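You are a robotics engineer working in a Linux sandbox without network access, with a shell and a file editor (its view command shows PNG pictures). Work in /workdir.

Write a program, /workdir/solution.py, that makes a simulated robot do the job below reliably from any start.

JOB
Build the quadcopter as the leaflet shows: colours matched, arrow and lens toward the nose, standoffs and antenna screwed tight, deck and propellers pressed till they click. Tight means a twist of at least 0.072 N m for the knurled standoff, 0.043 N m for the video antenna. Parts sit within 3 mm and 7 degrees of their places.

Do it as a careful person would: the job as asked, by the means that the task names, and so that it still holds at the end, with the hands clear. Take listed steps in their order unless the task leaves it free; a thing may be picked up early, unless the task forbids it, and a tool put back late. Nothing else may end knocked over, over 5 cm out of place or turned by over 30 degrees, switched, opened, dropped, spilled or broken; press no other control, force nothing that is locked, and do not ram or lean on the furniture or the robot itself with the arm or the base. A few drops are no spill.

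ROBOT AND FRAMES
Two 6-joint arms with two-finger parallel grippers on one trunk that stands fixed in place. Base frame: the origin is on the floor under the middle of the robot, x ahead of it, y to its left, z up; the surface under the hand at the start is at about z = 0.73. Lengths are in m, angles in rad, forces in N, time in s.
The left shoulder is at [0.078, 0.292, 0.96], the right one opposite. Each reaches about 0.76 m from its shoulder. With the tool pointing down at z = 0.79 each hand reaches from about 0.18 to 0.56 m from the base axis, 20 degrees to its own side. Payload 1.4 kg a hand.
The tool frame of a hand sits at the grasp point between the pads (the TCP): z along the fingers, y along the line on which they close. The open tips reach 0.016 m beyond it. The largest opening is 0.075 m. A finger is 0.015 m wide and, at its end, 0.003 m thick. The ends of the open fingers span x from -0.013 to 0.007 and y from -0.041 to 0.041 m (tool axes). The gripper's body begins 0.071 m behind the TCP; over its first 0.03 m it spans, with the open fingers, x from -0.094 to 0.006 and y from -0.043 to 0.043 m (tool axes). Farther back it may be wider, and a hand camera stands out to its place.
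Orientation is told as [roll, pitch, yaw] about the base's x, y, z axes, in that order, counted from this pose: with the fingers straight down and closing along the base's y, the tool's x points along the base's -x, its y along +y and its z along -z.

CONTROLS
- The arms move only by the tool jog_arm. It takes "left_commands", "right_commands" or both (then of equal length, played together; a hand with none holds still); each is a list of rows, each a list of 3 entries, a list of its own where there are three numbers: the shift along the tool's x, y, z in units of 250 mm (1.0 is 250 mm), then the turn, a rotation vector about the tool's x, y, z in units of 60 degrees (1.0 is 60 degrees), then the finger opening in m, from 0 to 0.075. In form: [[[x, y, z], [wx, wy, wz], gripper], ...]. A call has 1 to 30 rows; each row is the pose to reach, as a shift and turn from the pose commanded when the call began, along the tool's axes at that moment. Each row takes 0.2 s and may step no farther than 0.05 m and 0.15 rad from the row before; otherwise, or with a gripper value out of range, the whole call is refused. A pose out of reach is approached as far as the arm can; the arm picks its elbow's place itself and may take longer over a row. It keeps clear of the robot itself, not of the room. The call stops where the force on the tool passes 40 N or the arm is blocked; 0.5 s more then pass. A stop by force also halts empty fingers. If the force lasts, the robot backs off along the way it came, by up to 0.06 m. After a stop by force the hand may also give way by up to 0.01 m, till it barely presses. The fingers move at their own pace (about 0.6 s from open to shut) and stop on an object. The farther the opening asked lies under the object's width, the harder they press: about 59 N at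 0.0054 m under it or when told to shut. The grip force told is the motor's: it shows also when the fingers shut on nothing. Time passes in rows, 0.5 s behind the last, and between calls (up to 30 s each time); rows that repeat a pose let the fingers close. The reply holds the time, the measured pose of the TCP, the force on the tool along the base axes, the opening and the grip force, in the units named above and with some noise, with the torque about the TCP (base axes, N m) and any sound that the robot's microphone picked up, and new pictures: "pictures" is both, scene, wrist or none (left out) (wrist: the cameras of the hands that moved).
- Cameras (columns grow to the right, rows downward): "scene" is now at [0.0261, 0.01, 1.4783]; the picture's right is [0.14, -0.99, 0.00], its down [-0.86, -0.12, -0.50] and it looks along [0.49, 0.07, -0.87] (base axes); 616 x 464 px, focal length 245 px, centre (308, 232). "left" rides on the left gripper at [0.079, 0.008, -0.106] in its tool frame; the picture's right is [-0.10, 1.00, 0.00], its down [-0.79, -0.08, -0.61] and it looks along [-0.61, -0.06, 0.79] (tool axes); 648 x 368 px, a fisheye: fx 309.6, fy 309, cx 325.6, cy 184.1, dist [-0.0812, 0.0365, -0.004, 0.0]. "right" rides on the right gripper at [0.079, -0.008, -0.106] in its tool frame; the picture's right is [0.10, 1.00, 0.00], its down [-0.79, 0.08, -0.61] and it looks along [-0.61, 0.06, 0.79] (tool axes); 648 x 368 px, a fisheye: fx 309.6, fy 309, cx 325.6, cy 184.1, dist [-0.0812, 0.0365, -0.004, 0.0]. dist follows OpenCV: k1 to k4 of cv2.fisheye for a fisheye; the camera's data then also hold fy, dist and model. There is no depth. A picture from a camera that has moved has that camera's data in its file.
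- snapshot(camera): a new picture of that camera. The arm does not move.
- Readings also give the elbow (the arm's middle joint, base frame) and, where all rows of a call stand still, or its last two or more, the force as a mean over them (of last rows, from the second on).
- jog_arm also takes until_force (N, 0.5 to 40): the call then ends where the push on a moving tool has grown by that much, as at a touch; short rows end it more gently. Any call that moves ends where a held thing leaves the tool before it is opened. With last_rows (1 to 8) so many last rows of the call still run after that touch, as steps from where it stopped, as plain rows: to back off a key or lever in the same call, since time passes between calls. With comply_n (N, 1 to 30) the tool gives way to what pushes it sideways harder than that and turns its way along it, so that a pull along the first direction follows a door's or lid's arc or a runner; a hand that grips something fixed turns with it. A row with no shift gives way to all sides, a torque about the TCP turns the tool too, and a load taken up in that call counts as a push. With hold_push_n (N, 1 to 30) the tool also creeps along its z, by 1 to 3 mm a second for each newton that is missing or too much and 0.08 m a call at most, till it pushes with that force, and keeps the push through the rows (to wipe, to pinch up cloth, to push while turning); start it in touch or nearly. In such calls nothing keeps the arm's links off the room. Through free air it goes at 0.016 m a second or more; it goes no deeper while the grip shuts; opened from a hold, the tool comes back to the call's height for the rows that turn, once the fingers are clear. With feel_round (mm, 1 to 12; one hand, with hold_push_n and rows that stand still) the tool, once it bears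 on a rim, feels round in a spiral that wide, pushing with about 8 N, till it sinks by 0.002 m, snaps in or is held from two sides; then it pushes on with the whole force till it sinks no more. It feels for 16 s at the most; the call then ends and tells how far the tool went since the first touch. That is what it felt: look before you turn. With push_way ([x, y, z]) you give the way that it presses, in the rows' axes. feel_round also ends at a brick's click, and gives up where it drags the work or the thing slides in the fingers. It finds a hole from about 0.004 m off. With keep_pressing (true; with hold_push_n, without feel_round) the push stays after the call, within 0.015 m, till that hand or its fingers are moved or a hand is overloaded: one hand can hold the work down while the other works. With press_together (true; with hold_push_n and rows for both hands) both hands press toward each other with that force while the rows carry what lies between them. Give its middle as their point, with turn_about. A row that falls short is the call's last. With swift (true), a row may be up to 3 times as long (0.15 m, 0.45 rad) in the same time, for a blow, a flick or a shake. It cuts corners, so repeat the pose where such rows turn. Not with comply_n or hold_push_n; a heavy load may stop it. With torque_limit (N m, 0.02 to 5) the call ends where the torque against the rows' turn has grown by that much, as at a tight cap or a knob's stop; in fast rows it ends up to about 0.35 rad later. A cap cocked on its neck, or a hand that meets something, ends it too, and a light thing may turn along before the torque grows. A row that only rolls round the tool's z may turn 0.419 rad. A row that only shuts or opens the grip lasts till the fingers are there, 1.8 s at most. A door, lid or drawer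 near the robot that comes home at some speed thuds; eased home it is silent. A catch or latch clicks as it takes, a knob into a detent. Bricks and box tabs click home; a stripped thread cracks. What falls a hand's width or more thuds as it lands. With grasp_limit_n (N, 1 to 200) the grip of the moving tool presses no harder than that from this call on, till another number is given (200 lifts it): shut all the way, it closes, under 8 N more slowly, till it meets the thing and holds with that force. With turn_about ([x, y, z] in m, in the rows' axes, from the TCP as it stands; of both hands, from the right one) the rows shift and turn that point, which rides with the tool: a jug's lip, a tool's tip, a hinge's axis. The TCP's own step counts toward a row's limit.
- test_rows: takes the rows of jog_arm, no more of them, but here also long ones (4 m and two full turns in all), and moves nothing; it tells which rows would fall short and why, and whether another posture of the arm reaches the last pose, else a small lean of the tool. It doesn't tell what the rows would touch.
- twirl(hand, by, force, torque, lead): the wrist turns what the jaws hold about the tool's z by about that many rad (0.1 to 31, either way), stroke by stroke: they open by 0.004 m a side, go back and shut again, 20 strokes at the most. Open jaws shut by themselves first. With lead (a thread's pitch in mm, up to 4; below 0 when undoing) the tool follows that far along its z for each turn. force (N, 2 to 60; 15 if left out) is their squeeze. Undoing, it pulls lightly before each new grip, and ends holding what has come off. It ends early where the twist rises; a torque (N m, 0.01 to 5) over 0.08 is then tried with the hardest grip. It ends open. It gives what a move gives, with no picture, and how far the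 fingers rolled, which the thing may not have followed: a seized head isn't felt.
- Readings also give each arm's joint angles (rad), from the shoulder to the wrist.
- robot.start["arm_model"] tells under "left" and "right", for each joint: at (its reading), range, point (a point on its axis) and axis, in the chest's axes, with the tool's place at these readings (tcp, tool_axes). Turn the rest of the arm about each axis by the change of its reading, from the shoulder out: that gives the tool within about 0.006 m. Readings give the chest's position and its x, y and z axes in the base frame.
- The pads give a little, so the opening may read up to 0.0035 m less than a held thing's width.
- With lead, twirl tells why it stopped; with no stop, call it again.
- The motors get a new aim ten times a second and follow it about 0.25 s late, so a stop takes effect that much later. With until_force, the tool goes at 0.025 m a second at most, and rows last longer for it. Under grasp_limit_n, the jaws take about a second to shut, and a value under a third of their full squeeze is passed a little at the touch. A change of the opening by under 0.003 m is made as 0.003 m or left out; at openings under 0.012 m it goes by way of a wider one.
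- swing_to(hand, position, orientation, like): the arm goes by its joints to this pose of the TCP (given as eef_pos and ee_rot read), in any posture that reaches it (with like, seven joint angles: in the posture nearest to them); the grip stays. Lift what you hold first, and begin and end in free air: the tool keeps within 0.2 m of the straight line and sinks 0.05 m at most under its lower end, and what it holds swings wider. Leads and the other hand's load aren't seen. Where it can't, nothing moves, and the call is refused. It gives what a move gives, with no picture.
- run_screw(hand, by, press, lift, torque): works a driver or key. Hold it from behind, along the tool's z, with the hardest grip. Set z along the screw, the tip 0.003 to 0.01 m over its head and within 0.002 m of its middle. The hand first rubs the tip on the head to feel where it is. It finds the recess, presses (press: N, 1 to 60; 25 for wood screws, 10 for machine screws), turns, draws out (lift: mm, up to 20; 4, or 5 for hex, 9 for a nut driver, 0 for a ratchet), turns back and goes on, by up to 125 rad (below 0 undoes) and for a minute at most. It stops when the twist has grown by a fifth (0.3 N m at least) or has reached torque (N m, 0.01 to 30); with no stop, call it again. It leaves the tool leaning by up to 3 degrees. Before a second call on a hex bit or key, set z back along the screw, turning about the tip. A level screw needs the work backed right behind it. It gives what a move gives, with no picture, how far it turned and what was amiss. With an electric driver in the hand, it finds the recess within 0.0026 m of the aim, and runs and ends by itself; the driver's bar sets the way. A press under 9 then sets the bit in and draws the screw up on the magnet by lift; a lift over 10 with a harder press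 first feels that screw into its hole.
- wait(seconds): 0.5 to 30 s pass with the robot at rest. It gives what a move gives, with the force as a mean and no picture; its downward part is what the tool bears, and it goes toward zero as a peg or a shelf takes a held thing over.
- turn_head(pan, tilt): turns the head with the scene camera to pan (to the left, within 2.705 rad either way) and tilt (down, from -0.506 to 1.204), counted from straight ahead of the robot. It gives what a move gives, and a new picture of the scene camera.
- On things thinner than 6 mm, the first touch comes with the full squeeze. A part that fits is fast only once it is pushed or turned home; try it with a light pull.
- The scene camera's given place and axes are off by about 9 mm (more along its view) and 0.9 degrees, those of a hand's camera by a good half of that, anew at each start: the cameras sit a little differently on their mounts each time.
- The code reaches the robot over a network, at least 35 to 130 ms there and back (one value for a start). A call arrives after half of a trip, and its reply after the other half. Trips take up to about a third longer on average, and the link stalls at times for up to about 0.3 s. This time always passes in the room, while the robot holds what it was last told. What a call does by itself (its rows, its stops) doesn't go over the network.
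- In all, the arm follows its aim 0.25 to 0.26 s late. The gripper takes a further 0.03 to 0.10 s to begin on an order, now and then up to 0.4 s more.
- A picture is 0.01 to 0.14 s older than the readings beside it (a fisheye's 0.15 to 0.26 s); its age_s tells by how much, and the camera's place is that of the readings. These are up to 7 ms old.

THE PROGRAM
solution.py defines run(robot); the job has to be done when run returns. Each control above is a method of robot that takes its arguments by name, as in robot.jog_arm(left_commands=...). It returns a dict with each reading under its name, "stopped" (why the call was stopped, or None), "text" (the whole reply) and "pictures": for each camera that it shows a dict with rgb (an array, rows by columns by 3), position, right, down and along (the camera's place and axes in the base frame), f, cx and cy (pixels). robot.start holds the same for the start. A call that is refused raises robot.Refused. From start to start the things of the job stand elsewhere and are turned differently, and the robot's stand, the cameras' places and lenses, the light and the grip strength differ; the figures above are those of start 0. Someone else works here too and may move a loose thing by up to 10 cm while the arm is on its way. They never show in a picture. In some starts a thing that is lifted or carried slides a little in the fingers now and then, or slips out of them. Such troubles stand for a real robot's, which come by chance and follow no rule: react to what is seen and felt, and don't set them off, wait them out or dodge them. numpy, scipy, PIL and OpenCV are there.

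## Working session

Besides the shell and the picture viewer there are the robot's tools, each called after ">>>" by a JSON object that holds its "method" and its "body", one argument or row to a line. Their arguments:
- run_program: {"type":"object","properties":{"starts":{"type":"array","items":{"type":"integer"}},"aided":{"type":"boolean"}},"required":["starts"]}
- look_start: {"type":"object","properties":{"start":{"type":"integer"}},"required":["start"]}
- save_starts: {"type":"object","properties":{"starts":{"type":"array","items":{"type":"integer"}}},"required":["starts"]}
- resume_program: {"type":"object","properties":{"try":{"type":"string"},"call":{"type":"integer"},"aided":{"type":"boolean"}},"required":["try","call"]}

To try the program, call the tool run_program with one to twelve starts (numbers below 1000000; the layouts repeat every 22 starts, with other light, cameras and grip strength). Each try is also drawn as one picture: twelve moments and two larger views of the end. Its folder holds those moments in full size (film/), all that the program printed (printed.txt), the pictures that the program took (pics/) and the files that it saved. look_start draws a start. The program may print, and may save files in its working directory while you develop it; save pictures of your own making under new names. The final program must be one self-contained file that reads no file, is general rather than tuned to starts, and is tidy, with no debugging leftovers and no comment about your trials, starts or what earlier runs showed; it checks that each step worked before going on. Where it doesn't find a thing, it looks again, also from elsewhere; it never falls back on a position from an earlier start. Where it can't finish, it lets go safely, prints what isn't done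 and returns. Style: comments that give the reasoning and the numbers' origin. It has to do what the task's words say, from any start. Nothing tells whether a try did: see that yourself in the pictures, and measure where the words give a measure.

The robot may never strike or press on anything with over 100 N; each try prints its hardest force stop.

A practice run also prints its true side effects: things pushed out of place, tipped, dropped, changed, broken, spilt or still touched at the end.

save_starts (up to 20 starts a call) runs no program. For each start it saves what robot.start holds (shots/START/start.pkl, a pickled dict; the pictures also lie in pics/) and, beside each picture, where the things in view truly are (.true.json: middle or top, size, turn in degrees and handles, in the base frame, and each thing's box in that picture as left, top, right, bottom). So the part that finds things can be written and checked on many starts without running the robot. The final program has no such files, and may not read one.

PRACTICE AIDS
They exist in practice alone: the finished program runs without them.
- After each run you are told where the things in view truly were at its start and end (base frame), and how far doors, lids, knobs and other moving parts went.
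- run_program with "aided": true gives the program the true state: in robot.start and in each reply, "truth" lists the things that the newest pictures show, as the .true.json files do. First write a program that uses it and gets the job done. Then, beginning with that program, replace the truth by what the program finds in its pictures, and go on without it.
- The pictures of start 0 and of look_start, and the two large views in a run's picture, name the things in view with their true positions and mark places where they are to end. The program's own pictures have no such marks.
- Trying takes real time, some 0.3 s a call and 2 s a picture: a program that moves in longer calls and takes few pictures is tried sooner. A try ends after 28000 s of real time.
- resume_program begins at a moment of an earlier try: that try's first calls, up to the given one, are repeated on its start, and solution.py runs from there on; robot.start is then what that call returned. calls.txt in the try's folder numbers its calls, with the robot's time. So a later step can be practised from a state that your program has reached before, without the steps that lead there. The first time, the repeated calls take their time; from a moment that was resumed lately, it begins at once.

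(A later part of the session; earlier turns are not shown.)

View /workdir/v/sc0.png

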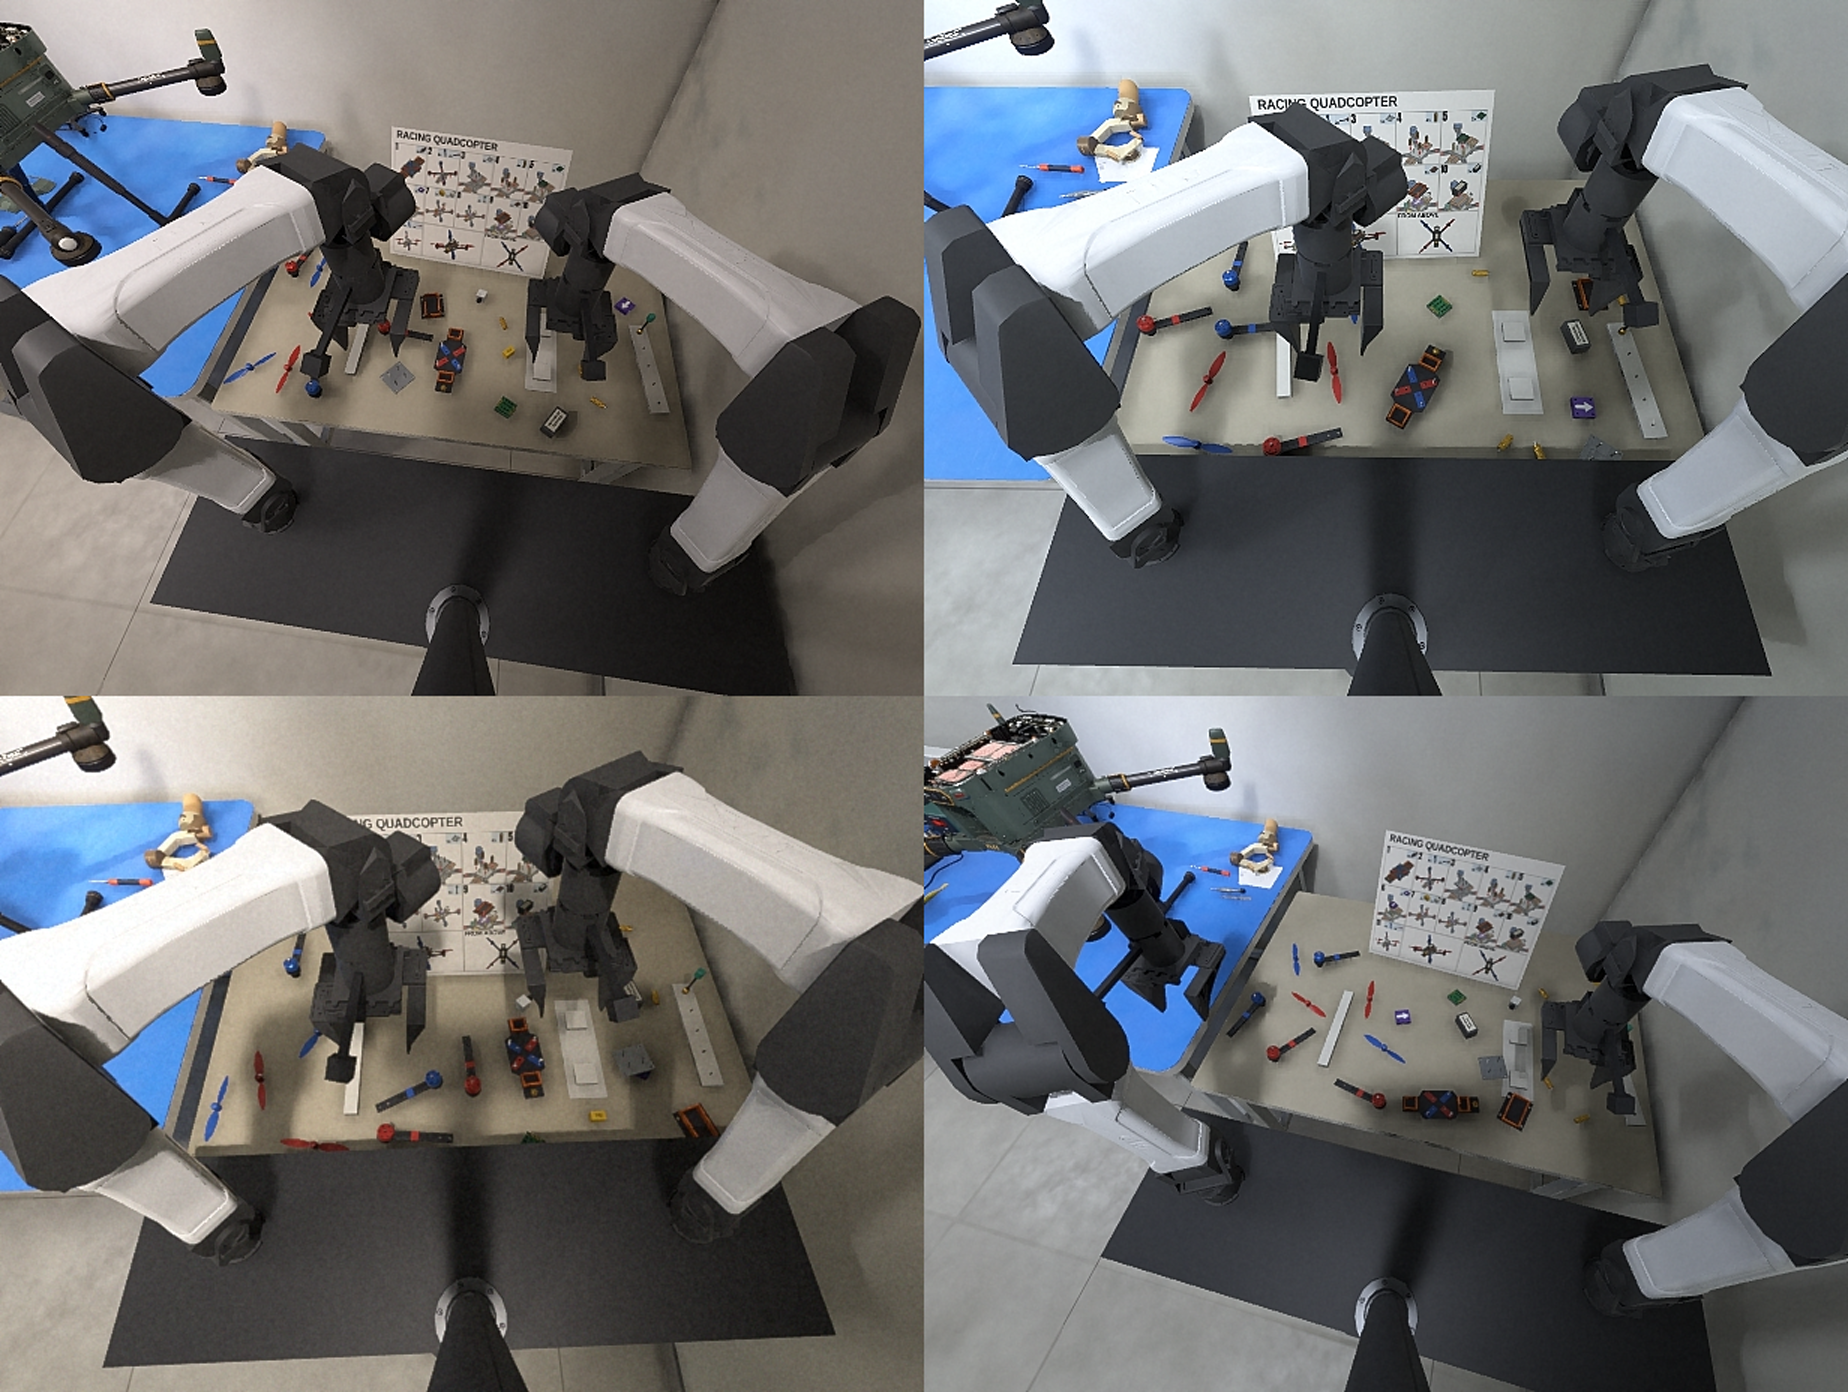

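```bash
cd /workdir; cat > lib0.py <<'E'
import numpy as np, cv2, pickle, time
from scipy.spatial.transform import Rotation as Rot
R0=np.diag([-1.,1,-1])
def rpy2R(r): return Rot.from_euler('xyz',r).as_matrix()@R0
def R2rpy(R): return Rot.from_matrix(R@R0).as_euler('xyz')
class Bot:
    def __init__(s,robot):
        s.r=robot; s.last=robot.start; s.cmd={}; s.gap={}
        for h in('left','right'):
            s.cmd[h]=s.pose(h); s.gap[h]=min(.075,s.last[h+'_finger_gap'])
        s.log=[]
    def pose(s,h): return np.array(s.last[h+'_eef_pos']),rpy2R(s.last[h+'_ee_rot'])
    def move(s,h,p,R=None,gap=None,step=.045,astep=.14,hold=0,**kw):
        p0,Rs=s.cmd[h]
        if R is None: R=Rs
        if gap is None: gap=s.gap[h]
        p=np.array(p,float)
        rv=Rot.from_matrix(Rs.T@R).as_rotvec(); d=Rs.T@(p-p0)
        n=max(1,int(np.ceil(max(np.linalg.norm(d)/step,np.linalg.norm(rv)/astep))))
        if n+hold>30:
            s.move(h,(p0+p)/2,Rs@Rot.from_rotvec(rv/2).as_matrix(),gap,step,astep)
            return s.move(h,p,R,gap,step,astep,hold,**kw)
        rows=[[list(d*k/n/.25),list(rv*k/n/(np.pi/3)),gap] for k in range(1,n+1)]
        rows+=[rows[-1]]*hold
        s.last=s.r.jog_arm(**{h+'_commands':rows},**kw)
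        s.cmd[h]=(p,R); s.gap[h]=gap
        pm,Rm=s.pose(h)
        print(h,'cmd',p.round(4),'err mm',((pm-p)*1e3).round(1),'deg',np.degrees(Rot.from_matrix(Rm@R.T).as_rotvec()).round(2),'F',s.last[h+'_ft_force'],'stop',s.last['stopped'])
        return s.last
    def snap(s,c,tag=''):
        r=s.r.snapshot(camera=c)
        s.log.append((tag,c,r,s.last))
        return r
    def save(s):
        pickle.dump(s.log,open('log.pkl','wb'))
E
cat > ex1.py <<'E'
def run(robot):
    b=Bot(robot)
    print(robot.start.get('truth'))
    r=b.move('left',[.3,.35,1.0],rpy2R([0,0,0]))
    print(r['text'])
    r=robot.turn_head(pan=0,tilt=0.8); print(r['text'])
    for p,pit in [([.55,-.02,.93],-.6),([.62,.05,.95],-.6),([.62,-.08,.95],-.6),([.62,-.08,.86],-.6),([.62,.05,.86],-.6)]:
        b.move('right',p,rpy2R([0,pit,0]),hold=2)
        r=b.snap('right')
    print(r['text'])
    b.move('right',[.42,.08,.86],rpy2R([0,0,0]),hold=2)
    b.snap('right')
    b.move('right',[.42,.08,.80],rpy2R([0,0,0]),hold=2)
    b.snap('right')
    b.move('right',[.35,-.2,.95],rpy2R([0,0,0]),hold=2)
    b.save()
E
cat lib0.py ex1.py > solution.py
```

```text
(no output)
```

>>> {"method": "run_program", "body": {
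  "starts": [0],
  "aided": true
}}

```text
start 0: the program ran to its end; ended at 16 s after 17 calls; force stops 0; side effects: none; picture: runs/003_start0/film.png
truly, at the start (base frame, m): quadcopter frame middle [0.419, 0.08, 0.745], turned -93.0 degrees; red motor arm middle [0.675, 0.516, 0.748], turned 172.0 degrees; blue motor arm middle [0.35, 0.376, 0.748], turned -159.0 degrees; red motor arm middle [0.476, 0.194, 0.748], turned 89.0 degrees; blue motor arm middle [0.64, 0.386, 0.748], turned 4.0 degrees; arm clamp plate middle [0.364, 0.192, 0.743], turned 51.0 degrees; green power board middle [0.322, -0.055, 0.734], turned -119.0 degrees; flight controller middle [0.627, -0.334, 0.736], turned 48.0 degrees; nose camera middle [0.604, 0.027, 0.741], turned 72.0 degrees; radio receiver middle [0.455, -0.052, 0.739], turned 136.0 degrees; small flight battery middle [0.298, -0.157, 0.743], turned 56.0 degrees; red propeller middle [0.353, 0.442, 0.739], turned -4.0 degrees; blue propeller middle [0.344, 0.529, 0.739], turned -45.0 degrees; red propeller middle [0.476, 0.395, 0.739], turned -121.0 degrees; blue propeller middle [0.649, 0.464, 0.739], turned 177.0 degrees; knurled standoff middle [0.659, -0.233, 0.736], turned -136.0 degrees
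truly, at the end (base frame, m): quadcopter frame middle [0.419, 0.08, 0.745], turned -93.0 degrees; red motor arm middle [0.675, 0.516, 0.748], turned 172.0 degrees; blue motor arm middle [0.35, 0.376, 0.748], turned -159.0 degrees; red motor arm middle [0.476, 0.194, 0.748], turned 89.0 degrees; blue motor arm middle [0.64, 0.386, 0.748], turned 4.0 degrees; arm clamp plate middle [0.364, 0.192, 0.743], turned 51.0 degrees; green power board middle [0.322, -0.055, 0.734], turned -119.0 degrees; flight controller middle [0.627, -0.334, 0.736], turned 48.0 degrees; nose camera middle [0.604, 0.027, 0.741], turned 72.0 degrees; radio receiver middle [0.455, -0.052, 0.739], turned 136.0 degrees; small flight battery middle [0.298, -0.157, 0.743], turned 56.0 degrees; red propeller middle [0.353, 0.442, 0.739], turned -4.0 degrees; blue propeller middle [0.344, 0.529, 0.739], turned -45.0 degrees; red propeller middle [0.476, 0.395, 0.739], turned -121.0 degrees; blue propeller middle [0.649, 0.464, 0.739], turned 177.0 degrees; knurled standoff middle [0.659, -0.233, 0.736], turned -136.0 degrees
 mm [-4.5  1.  -0.2] deg [0.69 0.52 0.28] F [0.1, -0.3, 0.8] stop None
clock: 1.4
left_eef_pos: [0.2955, 0.351, 0.9998]
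left_ee_rot: [0.012, 0.009, 0.005]
left_ft_force: [0.1, -0.3, 0.8]
left_wrist_torque: [0.03, 0.04, 0.0]
left_finger_gap: 0.0749
left_finger_force: 0.1
left_joint angles: [-0.173, 0.052, 0.0, 1.695, 1.4, 1.583, -0.168]
left_elbow: [0.0929, 0.3061, 1.224]
right_eef_pos: [0.3169, -0.1074, 0.9825]
right_ee_rot: [-0.002, -0.009, 0.003]
right_ft_force: [-1.0, -0.4, -0.9]
right_wrist_torque: [0.0, -0.01, 0.03]
right_finger_gap: 0.0749
right_finger_force: 0.0
right_joint angles: [0.572, 0.323, 0.0, 1.436, 1.375, 1.576, 0.569]
right_elbow: [0.1471, -0.244, 1.21]
left joints allow a turn about the tool's z of: [1.92, -2.269]
chest position: [-0.0001, 0.0002, 0.9601]
chest axes: [[1.0, 0.0, 0.0], [0.0, 1.0, 0.0], [0.0, 0.0, 1.0]]
head pan, tilt: [0.138, 1.051]
clock: 2.6
left_eef_pos: [0.2955, 0.3511, 0.9998]
left_ee_rot: [0.012, 0.009, 0.005]
left_ft_force: [-0.6, 0.1, -1.0]
left_wrist_torque: [0.03, 0.05, 0.03]
left_finger_gap: 0.0749
left_finger_force: 0.0
left_joint angles: [-0.175, 0.052, 0.0, 1.695, 1.4, 1.585, -0.168]
left_elbow: [0.0929, 0.3061, 1.224]
right_eef_pos: [0.3169, -0.1075, 0.9825]
right_ee_rot: [-0.002, -0.009, 0.002]
right_ft_force: [-0.3, 0.3, -0.3]
right_wrist_torque: [0.01, 0.02, 0.0]
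right_finger_gap: 0.0749
right_finger_force: 0.1
right_joint angles: [0.572, 0.323, 0.0, 1.436, 1.375, 1.576, 0.569]
right_elbow: [0.1471, -0.244, 1.21]
chest position: [-0.0001, 0.0002, 0.9601]
chest axes: [[1.0, 0.0, 0.0], [0.0, 1.0, 0.0], [0.0, 0.0, 1.0]]
head pan, tilt: [0.0, 0.799]
right cmd [ 0.55 -0.02  0.93] err mm [ 1.5 -2.7  4.1] deg [ 0.56 -0.35 -0.13] F [-5.5, -2.7, -2.2] stop None
right cmd [0.62 0.05 0.95] err mm [-52.9 -58.7  -7.8] deg [ 1.17 -1.15  0.13] F [-2.5, -1.6, -0.1] stop None
right cmd [ 0.62 -0.08  0.95] err mm [-56.  -57.5 -20.8] deg [-0.38  0.8  -0.37] F [3.1, 1.4, -0.5] stop None
right cmd [ 0.62 -0.08  0.86] err mm [-54.6 -55.7  -6.7] deg [ 0.14 -0.75 -0.42] F [-0.4, 0.3, 0.5] stop None
right cmd [0.62 0.05 0.86] err mm [-55.7 -54.6  -9.5] deg [ 0.66 -0.34  0.34] F [-3.2, -2.1, 0.7] stop None
taken
right cmd [0.42 0.08 0.86] err mm [-57.7 -57.4 -22.7] deg [-0.57  0.29  0.29] F [2.3, 1.3, 0.3] stop None
right cmd [0.42 0.08 0.8 ] err mm [-55.5 -55.5 -11.8] deg [ 0.52 -0.8   0.23] F [-0.3, -0.2, 0.5] stop None
right cmd [ 0.35 -0.2   0.95] err mm [-55.4 -56.1 -16.8] deg [-0.52 -0.17  0.11] F [1.1, 0.4, 1.1] stop None
```

```bash
cd /workdir; ls -R runs/003_start0; cat runs/003_start0/calls.txt | cut -c1-300; head -c 3000 runs/003_start0/printed.txt
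```

```text
runs/003_start0:
calls.txt
film
film.png
log.pkl
pics
printed.txt
solution.py

runs/003_start0/film:
00_0s.png
01_0s.png
02_3s.png
03_3s.png
04_3s.png
05_9s.png
06_9s.png
07_14s.png
08_14s.png
09_14s.png
10_16s.png
11_16s.png

runs/003_start0/pics:
000_left.json
000_left.png
000_right.json
000_right.png
000_scene.json
000_scene.png
002_scene.json
002_scene.png
004_right.json
004_right.png
006_right.json
006_right.png
008_right.json
008_right.png
011_right.json
011_right.png
013_right.json
013_right.png
015_right.json
015_right.png
018_right.json
018_right.png
1 1.4 s jog_arm
2 2.6 s turn_head
3 4.8 s jog_arm
4 4.9 s snapshot
5 5.6 s jog_arm
6 5.7 s snapshot
7 7.3 s jog_arm
8 7.3 s snapshot
9 8.7 s jog_arm
10 8.8 s snapshot
11 10.3 s jog_arm
12 10.4 s snapshot
13 12.4 s jog_arm
14 12.4 s snapshot
15 13.8 s jog_arm
16 13.8 s snapshot
17 16.4 s jog_arm
[{'name': 'quadcopter frame', 'centre': [0.419, 0.08, 0.745], 'size': [0.064, 0.166, 0.031], 'yaw': -93.0, 'tilt': 0, 'foot_top_z': [0.73, 0.761]}, {'name': 'red motor arm', 'centre': [0.675, 0.516, 0.748], 'size': [0.131, 0.029, 0.048], 'yaw': 172.0, 'tilt': 8, 'foot_top_z': [0.715, 0.781]}, {'name': 'blue motor arm', 'centre': [0.35, 0.376, 0.748], 'size': [0.131, 0.029, 0.048], 'yaw': -159.0, 'tilt': 8, 'foot_top_z': [0.715, 0.781]}, {'name': 'red motor arm', 'centre': [0.476, 0.194, 0.748], 'size': [0.131, 0.029, 0.048], 'yaw': 89.0, 'tilt': 8, 'foot_top_z': [0.715, 0.781]}, {'name': 'blue motor arm', 'centre': [0.64, 0.386, 0.748], 'size': [0.131, 0.029, 0.048], 'yaw': 4.0, 'tilt': 8, 'foot_top_z': [0.715, 0.781]}, {'name': 'arm clamp plate', 'centre': [0.364, 0.192, 0.743], 'size': [0.058, 0.058, 0.026], 'yaw': 51.0, 'tilt': 0, 'foot_top_z': [0.73, 0.755]}, {'name': 'green power board', 'centre': [0.322, -0.055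, 0.734], 'size': [0.036, 0.036, 0.009], 'yaw': -119.0, 'tilt': 0, 'foot_top_z': [0.73, 0.739]}, {'name': 'flight controller', 'centre': [0.627, -0.334, 0.736], 'size': [0.036, 0.036, 0.012], 'yaw': 48.0, 'tilt': 0, 'foot_top_z': [0.73, 0.742]}, {'name': 'nose camera', 'centre': [0.604, 0.027, 0.741], 'size': [0.022, 0.033, 0.023], 'yaw': 72.0, 'tilt': 0, 'foot_top_z': [0.73, 0.753]}, {'name': 'radio receiver', 'centre': [0.455, -0.052, 0.739], 'size': [0.026, 0.016, 0.019], 'yaw': 136.0, 'tilt': 0, 'foot_top_z': [0.73, 0.749]}, {'name': 'small flight battery', 'centre': [0.298, -0.157, 0.743], 'size': [0.03, 0.06, 0.027], 'yaw': 56.0, 'tilt': 0, 'foot_top_z': [0.73, 0.757]}, {'name': 'red propeller', 'centre': [0.353, 0.442, 0.739], 'size': [0.124, 0.016, 0.018], 'yaw': -4.0, 'tilt': 0, 'foot_top_z': [0.73, 0.748]}, {'name': 'blue propeller', 'centre': [0.344, 0.529, 0.739], 'size': [0.124, 0.016, 0.018], 'yaw': -45.0, 'tilt': 0, 'foot_top_z': [0.73, 0.748]}, {'name': 'red propeller', 'centre': [0.476, 0.395, 0.739], 'size': [0.124, 0.016, 0.018], 'yaw': -121.0, 'tilt': 0, 'foot_top_z': [0.73, 0.748]}, {'name': 'blue propeller', 'centre': [0.649, 0.464, 0.739], 'size': [0.124, 0.016, 0.018], 'yaw': 177.0, 'tilt': 0, 'foot_top_z': [0.73, 0.748]}, {'name': 'knurled standoff', 'centre': [0.659, -0.233, 0.736], 'size': [0.012, 0.012, 0.036], 'yaw': -136.0, 'tilt': 90, 'foot_top_z': [0.728, 0.743]}]
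left cmd [0.3  0.35 1.  ] err mm [-4.5  1.  -0.2] deg [0.69 0.52 0.28] F [0.1, -0.3, 0.8] stop None
clock: 1.4
left_eef_pos: [0.2955, 0.351, 0.9998]
left_ee_rot: [0.012, 0.009, 0.005]
left_ft_force: [0.1, -0.3, 0.8]
left_wrist_torque: [0.03, 0.04, 0.0]
left_finger_gap: 0.0749
left_finger_force: 0.1
left_joint angles: [-0.173, 0.052, 0.0, 1.695, 1.4, 1.583, -0.168]
left_elbow: [0.0929, 0.3061, 1.224]
right_eef_pos: [0.3169, -0.1074, 0.9825]
right_ee_rot: [-0.002, -0.009, 0.003]
right_ft_force: [-1.0, -0.4, -0.9]
right_wrist_torque: [0.0, -0.01, 0.03]
right_finger_gap: 0.0749
right_finger_force: 0.0
right_joint angles: [0.572, 0.323, 0.0, 1.436,
```

View /workdir/runs/003_start0/film.png

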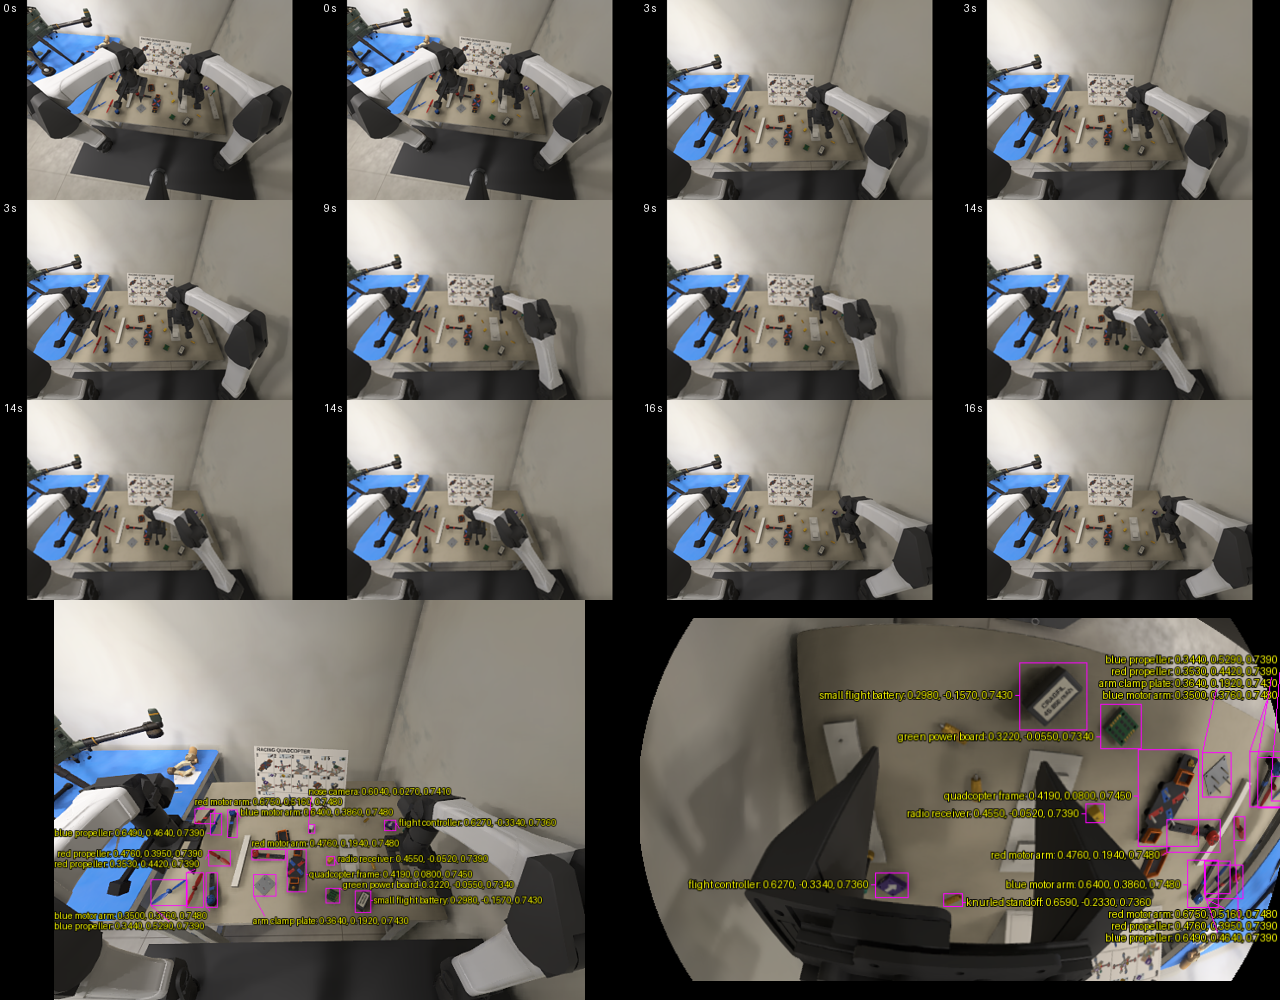

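```bash
cd /workdir; cat > mont.py <<'E'
import sys,cv2,numpy as np
# mont.py out scale cols rot files...
out,sc,cols,rot=sys.argv[1],float(sys.argv[2]),int(sys.argv[3]),int(sys.argv[4])
ims=[]
for f in sys.argv[5:]:
    im=cv2.imread(f)
    if rot: im=im[::-1,::-1].copy()
    im=cv2.resize(im,None,fx=sc,fy=sc,interpolation=cv2.INTER_CUBIC if sc>1 else cv2.INTER_AREA)
    cv2.putText(im,f.split('/')[-1][:-4],(4,14),0,.5,(0,255,255),1)
    ims.append(im)
H=max(i.shape[0] for i in ims);W=max(i.shape[1] for i in ims)
ims=[np.pad(i,((0,H-i.shape[0]),(0,W-i.shape[1]),(0,0))) for i in ims]
while len(ims)%cols: ims.append(np.zeros_like(ims[0]))
cv2.imwrite(out,np.vstack([np.hstack(ims[k:k+cols]) for k in range(0,len(ims),cols)]))
E
python3 mont.py v/a.png 1.5 2 1 runs/003_start0/pics/0{04,06,08,11,13,15}_right.png
```

```text
(no output)
```

View /workdir/v/a.png

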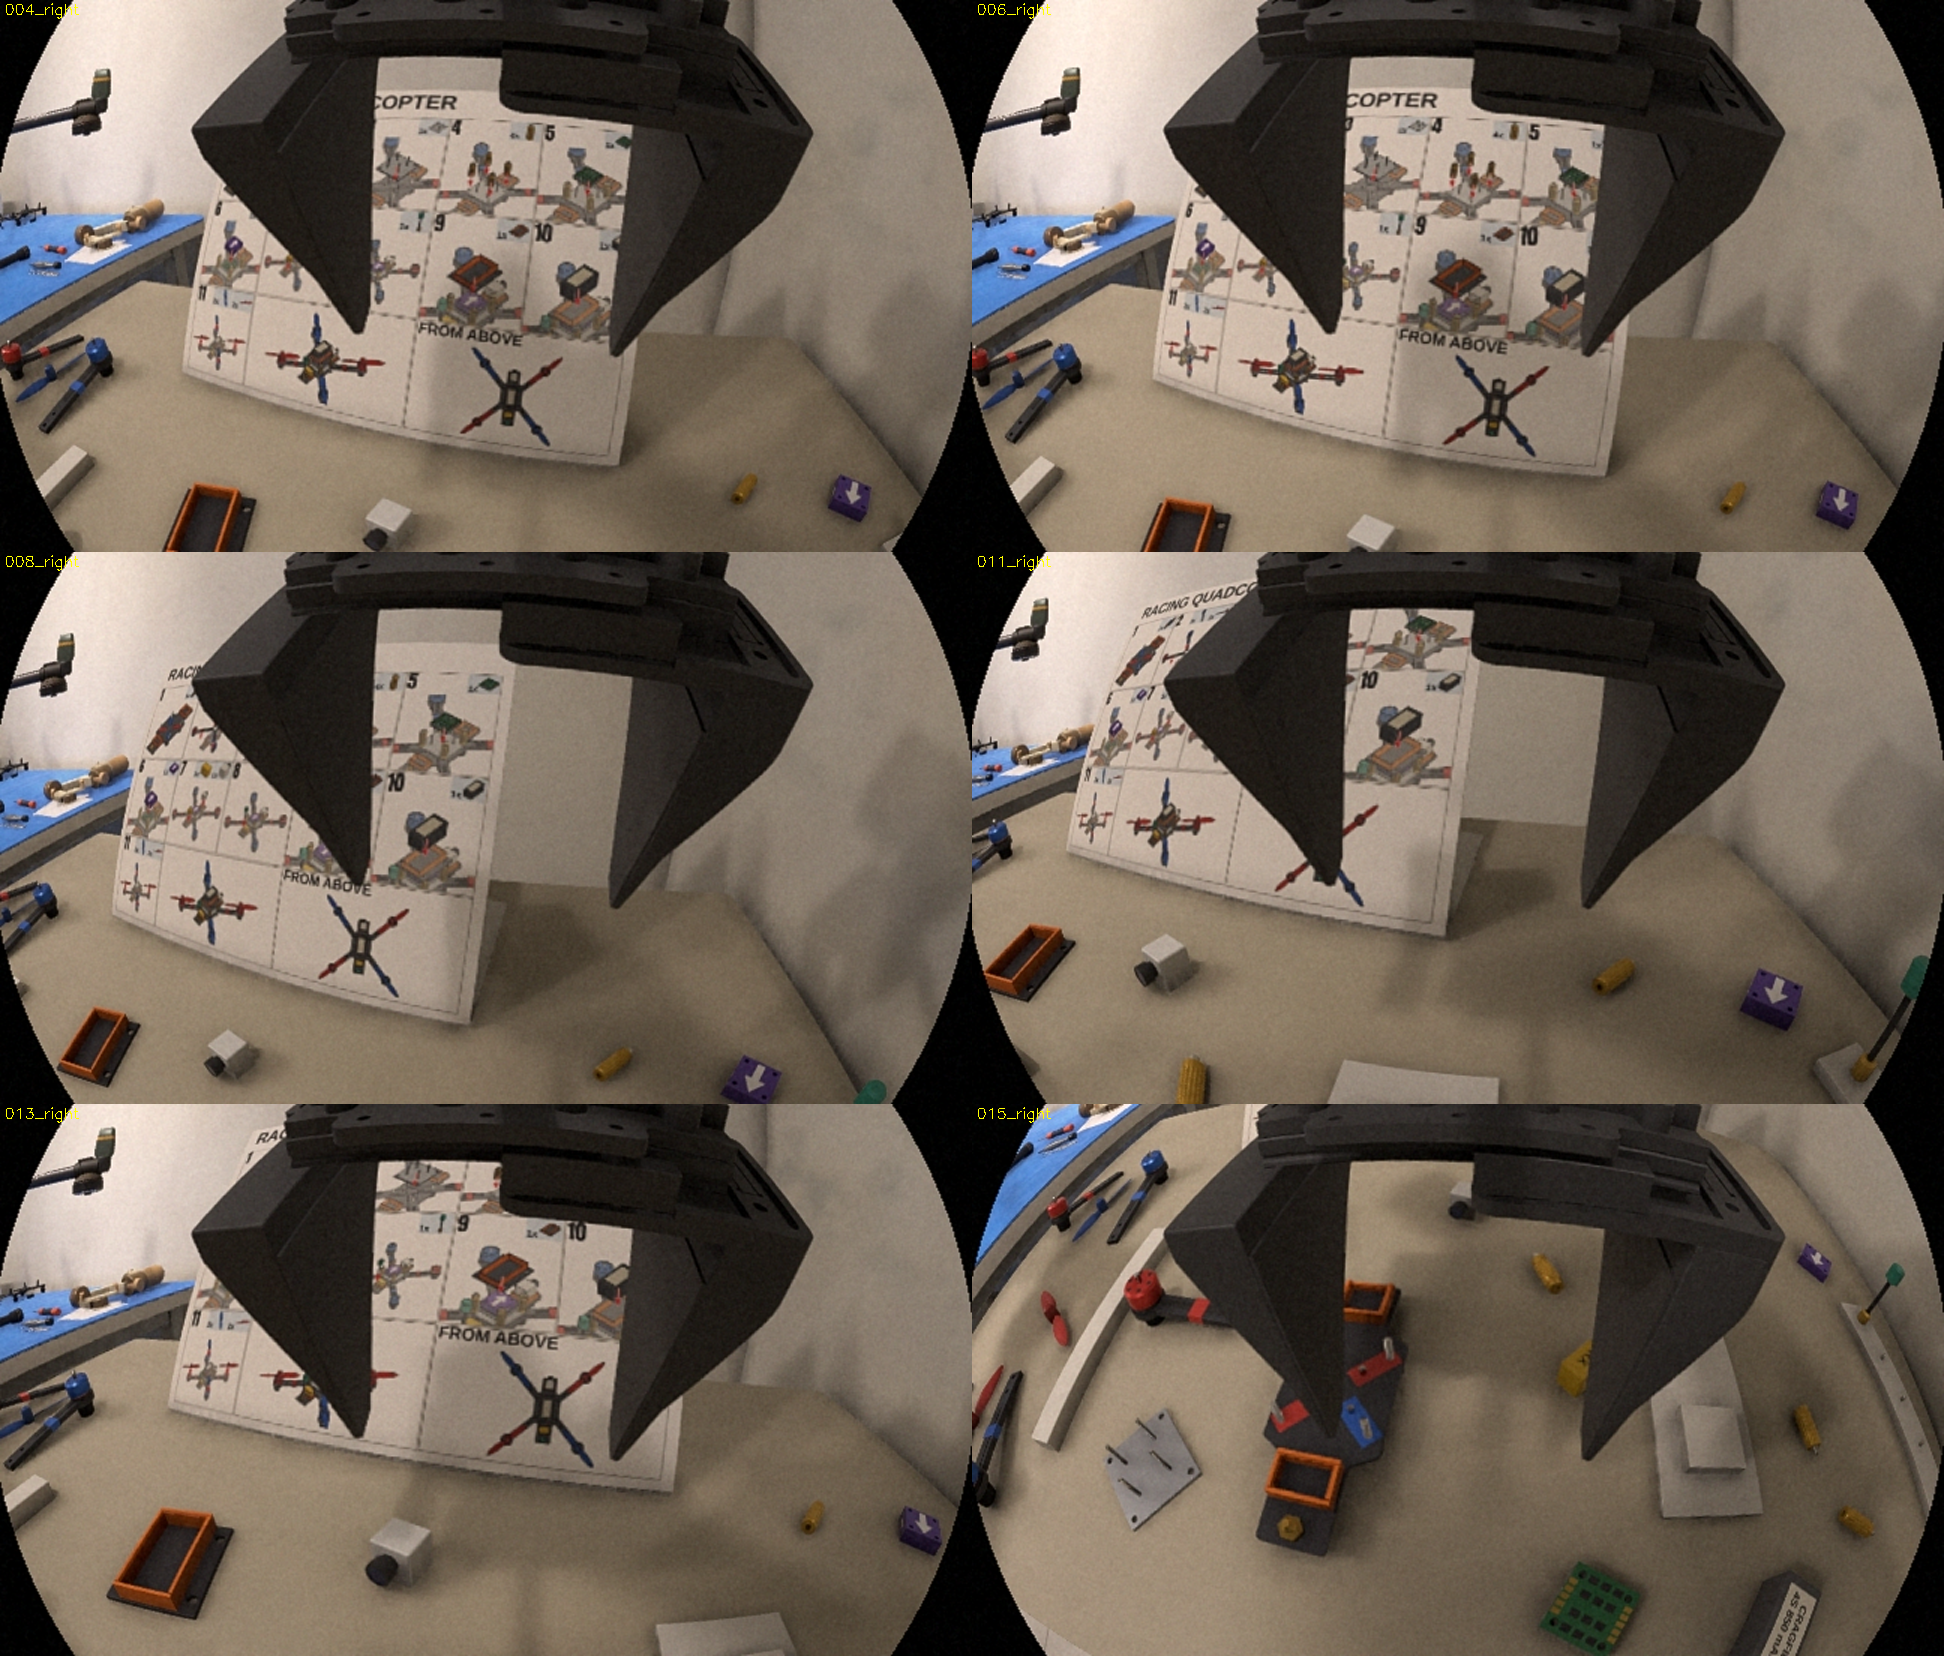

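```bash
cd /workdir
cat > kin0.py <<'E'
import numpy as np,pickle
from scipy.spatial.transform import Rotation as Rot
np.set_printoptions(precision=4,suppress=True,linewidth=160)
for s in range(4):
  st=pickle.load(open(f'shots/{s}/start.pkl','rb'))
  for h in('left','right'):
    m=st['arm_model'][h]
    idx=[0,1,3,4,5,6]
    at=np.array(m['at'])[idx];P=np.array(m['point'])[idx];A=np.array(m['axis'])[idx]
    # bring to zero config
    T=np.eye(4);out=[]
    for i in range(6):
        out.append((T[:3,:3]@P[i]+T[:3,3],T[:3,:3]@A[i]))
        R=Rot.from_rotvec(-at[i]*A[i]/np.linalg.norm(A[i])).as_matrix();E=np.eye(4);E[:3,:3]=R;E[:3,3]=P[i]-R@P[i];T=T@E
    print(s,h,np.array([np.r_[a,b] for a,b in out]),T[:3,:3]@m['tcp']+T[:3,3],(T[:3,:3]@np.array(m['tool_axes']).T).ravel()) if s<2 else None
E
python3 kin0.py
```

```text
0 left [[ 0.06    0.3    -0.0409  0.      0.     -1.    ]
 [ 0.08    0.3     0.      0.      1.      0.    ]
 [ 0.08    0.3     0.264   0.      1.     -0.    ]
 [ 0.02    0.3     0.509   0.      1.     -0.    ]
 [-0.0195  0.3     0.5831 -1.      0.     -0.0002]
 [ 0.02    0.2647  0.5831  0.      1.      0.0001]] [0.064  0.1337 0.5831] [ 1.     -0.0003 -0.     -0.0001 -0.0001 -1.      0.0003  1.     -0.0001]
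0 right [[ 0.06   -0.3    -0.0409  0.      0.      1.    ]
 [ 0.08   -0.3     0.     -0.0001  1.      0.    ]
 [ 0.08   -0.3     0.264  -0.0001  1.     -0.    ]
 [ 0.0199 -0.2999  0.509  -0.0001  1.      0.    ]
 [-0.0196 -0.3     0.583   1.      0.0001  0.    ]
 [ 0.0199 -0.2647  0.583  -0.0001  1.      0.0001]] [ 0.0639 -0.1337  0.5831] [ 1.      0.     -0.0001  0.0001  0.0001  1.     -0.     -1.      0.0001]
1 left [[ 0.06    0.3    -0.0409  0.      0.     -1.    ]
 [ 0.08    0.3    -0.     -0.      1.      0.    ]
 [ 0.0801  0.3     0.264  -0.      1.     -0.    ]
 [ 0.02    0.3     0.509  -0.      1.     -0.    ]
 [-0.0195  0.3     0.583  -1.     -0.      0.0001]
 [ 0.02    0.2647  0.583   0.0001  1.     -0.    ]] [0.064  0.1336 0.583 ] [ 1.      0.0001 -0.0001 -0.      0.     -1.     -0.0001  1.      0.    ]
1 right [[ 0.06   -0.3    -0.0409  0.      0.      1.    ]
 [ 0.08   -0.3     0.      0.      1.      0.    ]
 [ 0.08   -0.3     0.264   0.      1.      0.    ]
 [ 0.02   -0.2999  0.509   0.      1.     -0.    ]
 [-0.0195 -0.3     0.583   1.     -0.      0.0001]
 [ 0.0201 -0.2647  0.583  -0.      1.      0.0001]] [ 0.0641 -0.1337  0.583 ] [ 1.      0.0001 -0.      0.      0.0001  1.      0.0001 -1.      0.0001]
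```

```bash
cd /workdir; python3 -c "
import pickle,cv2,numpy as np
for cam in('left','right'):
  ims=[]
  for s in range(20):
    st=pickle.load(open(f'shots/{s}/start.pkl','rb'))
    p=st['pictures'][cam]
    im=p['rgb'][:,:,::-1].copy()
    g=im[290:330,130:180].astype(float)
    print(cam,s,p['f'],p['fy'],p['cx'],p['cy'],p['dist'],'noise %.1f'%(g-cv2.GaussianBlur(g,(0,0),2)).std(),g.mean((0,1)).round())
    im=im[40:260,190:460].copy();cv2.putText(im,str(s),(4,14),0,.5,(0,255,255),1)
    ims.append(im)
  cv2.imwrite(f'v/{cam}.png',np.vstack([np.hstack(ims[k:k+5]) for k in range(0,20,5)]))
"
```

```text
left 0 309.6 309.0 325.6 184.1 [-0.0812  0.0365 -0.004   0.    ] noise 6.7 [108. 112. 112.]
left 1 309.6 309.0 325.6 184.1 [-0.0812  0.0365 -0.004   0.    ] noise 5.4 [86. 87. 85.]
left 2 309.6 309.0 325.6 184.1 [-0.0812  0.0365 -0.004   0.    ] noise 4.6 [75. 85. 93.]
left 3 309.6 309.0 325.6 184.1 [-0.0812  0.0365 -0.004   0.    ] noise 8.9 [84. 79. 75.]
left 4 309.6 309.0 325.6 184.1 [-0.0812  0.0365 -0.004   0.    ] noise 5.6 [ 83.  96. 102.]
left 5 309.6 309.0 325.6 184.1 [-0.0812  0.0365 -0.004   0.    ] noise 11.5 [110. 119. 119.]
left 6 309.6 309.0 325.6 184.1 [-0.0812  0.0365 -0.004   0.    ] noise 12.0 [75. 80. 84.]
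left 7 309.6 309.0 325.6 184.1 [-0.0812  0.0365 -0.004   0.    ] noise 6.4 [39. 45. 46.]
left 8 309.6 309.0 325.6 184.1 [-0.0812  0.0365 -0.004   0.    ] noise 11.1 [120. 122. 121.]
left 9 309.6 309.0 325.6 184.1 [-0.0812  0.0365 -0.004   0.    ] noise 6.9 [74. 75. 72.]
left 10 309.6 309.0 325.6 184.1 [-0.0812  0.0365 -0.004   0.    ] noise 7.7 [ 93. 101. 102.]
left 11 309.6 309.0 325.6 184.1 [-0.0812  0.0365 -0.004   0.    ] noise 4.5 [69. 68. 65.]
left 12 309.6 309.0 325.6 184.1 [-0.0812  0.0365 -0.004   0.    ] noise 18.0 [122. 123. 122.]
left 13 309.6 309.0 325.6 184.1 [-0.0812  0.0365 -0.004   0.    ] noise 10.0 [ 88.  96. 101.]
left 14 309.6 309.0 325.6 184.1 [-0.0812  0.0365 -0.004   0.    ] noise 7.1 [66. 72. 74.]
left 15 309.6 309.0 325.6 184.1 [-0.0812  0.0365 -0.004   0.    ] noise 3.6 [69. 73. 76.]
left 16 309.6 309.0 325.6 184.1 [-0.0812  0.0365 -0.004   0.    ] noise 12.5 [103. 113. 120.]
left 17 309.6 309.0 325.6 184.1 [-0.0812  0.0365 -0.004   0.    ] noise 17.3 [105. 113. 118.]
left 18 309.6 309.0 325.6 184.1 [-0.0812  0.0365 -0.004   0.    ] noise 11.3 [87. 94. 97.]
left 19 309.6 309.0 325.6 184.1 [-0.0812  0.0365 -0.004   0.    ] noise 9.1 [86. 96. 97.]
right 0 309.6 309.0 325.6 184.1 [-0.0812  0.0365 -0.004   0.    ] noise 8.6 [34. 38. 42.]
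right 1 309.6 309.0 325.6 184.1 [-0.0812  0.0365 -0.004   0.    ] noise 6.6 [62. 63. 61.]
right 2 309.6 309.0 325.6 184.1 [-0.0812  0.0365 -0.004   0.    ] noise 6.1 [46. 50. 54.]
right 3 309.6 309.0 325.6 184.1 [-0.0812  0.0365 -0.004   0.    ] noise 7.0 [32. 31. 30.]
right 4 309.6 309.0 325.6 184.1 [-0.0812  0.0365 -0.004   0.    ] noise 6.8 [52. 58. 62.]
right 5 309.6 309.0 325.6 184.1 [-0.0812  0.0365 -0.004   0.    ] noise 5.9 [65. 74. 76.]
right 6 309.6 309.0 325.6 184.1 [-0.0812  0.0365 -0.004   0.    ] noise 7.0 [38. 39. 40.]
right 7 309.6 309.0 325.6 184.1 [-0.0812  0.0365 -0.004   0.    ] noise 9.3 [63. 71. 76.]
right 8 309.6 309.0 325.6 184.1 [-0.0812  0.0365 -0.004   0.    ] noise 10.1 [65. 67. 66.]
right 9 309.6 309.0 325.6 184.1 [-0.0812  0.0365 -0.004   0.    ] noise 6.4 [56. 59. 59.]
right 10 309.6 309.0 325.6 184.1 [-0.0812  0.0365 -0.004   0.    ] noise 9.1 [68. 76. 78.]
right 11 309.6 309.0 325.6 184.1 [-0.0812  0.0365 -0.004   0.    ] noise 9.4 [53. 57. 58.]
right 12 309.6 309.0 325.6 184.1 [-0.0812  0.0365 -0.004   0.    ] noise 8.9 [66. 67. 65.]
right 13 309.6 309.0 325.6 184.1 [-0.0812  0.0365 -0.004   0.    ] noise 7.0 [70. 74. 72.]
right 14 309.6 309.0 325.6 184.1 [-0.0812  0.0365 -0.004   0.    ] noise 5.0 [27. 28. 28.]
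right 15 309.6 309.0 325.6 184.1 [-0.0812  0.0365 -0.004   0.    ] noise 6.7 [45. 49. 51.]
right 16 309.6 309.0 325.6 184.1 [-0.0812  0.0365 -0.004   0.    ] noise 8.0 [58. 70. 74.]
right 17 309.6 309.0 325.6 184.1 [-0.0812  0.0365 -0.004   0.    ] noise 7.0 [47. 51. 55.]
right 18 309.6 309.0 325.6 184.1 [-0.0812  0.0365 -0.004   0.    ] noise 6.8 [35. 40. 42.]
right 19 309.6 309.0 325.6 184.1 [-0.0812  0.0365 -0.004   0.    ] noise 5.9 [32. 34. 34.]
```

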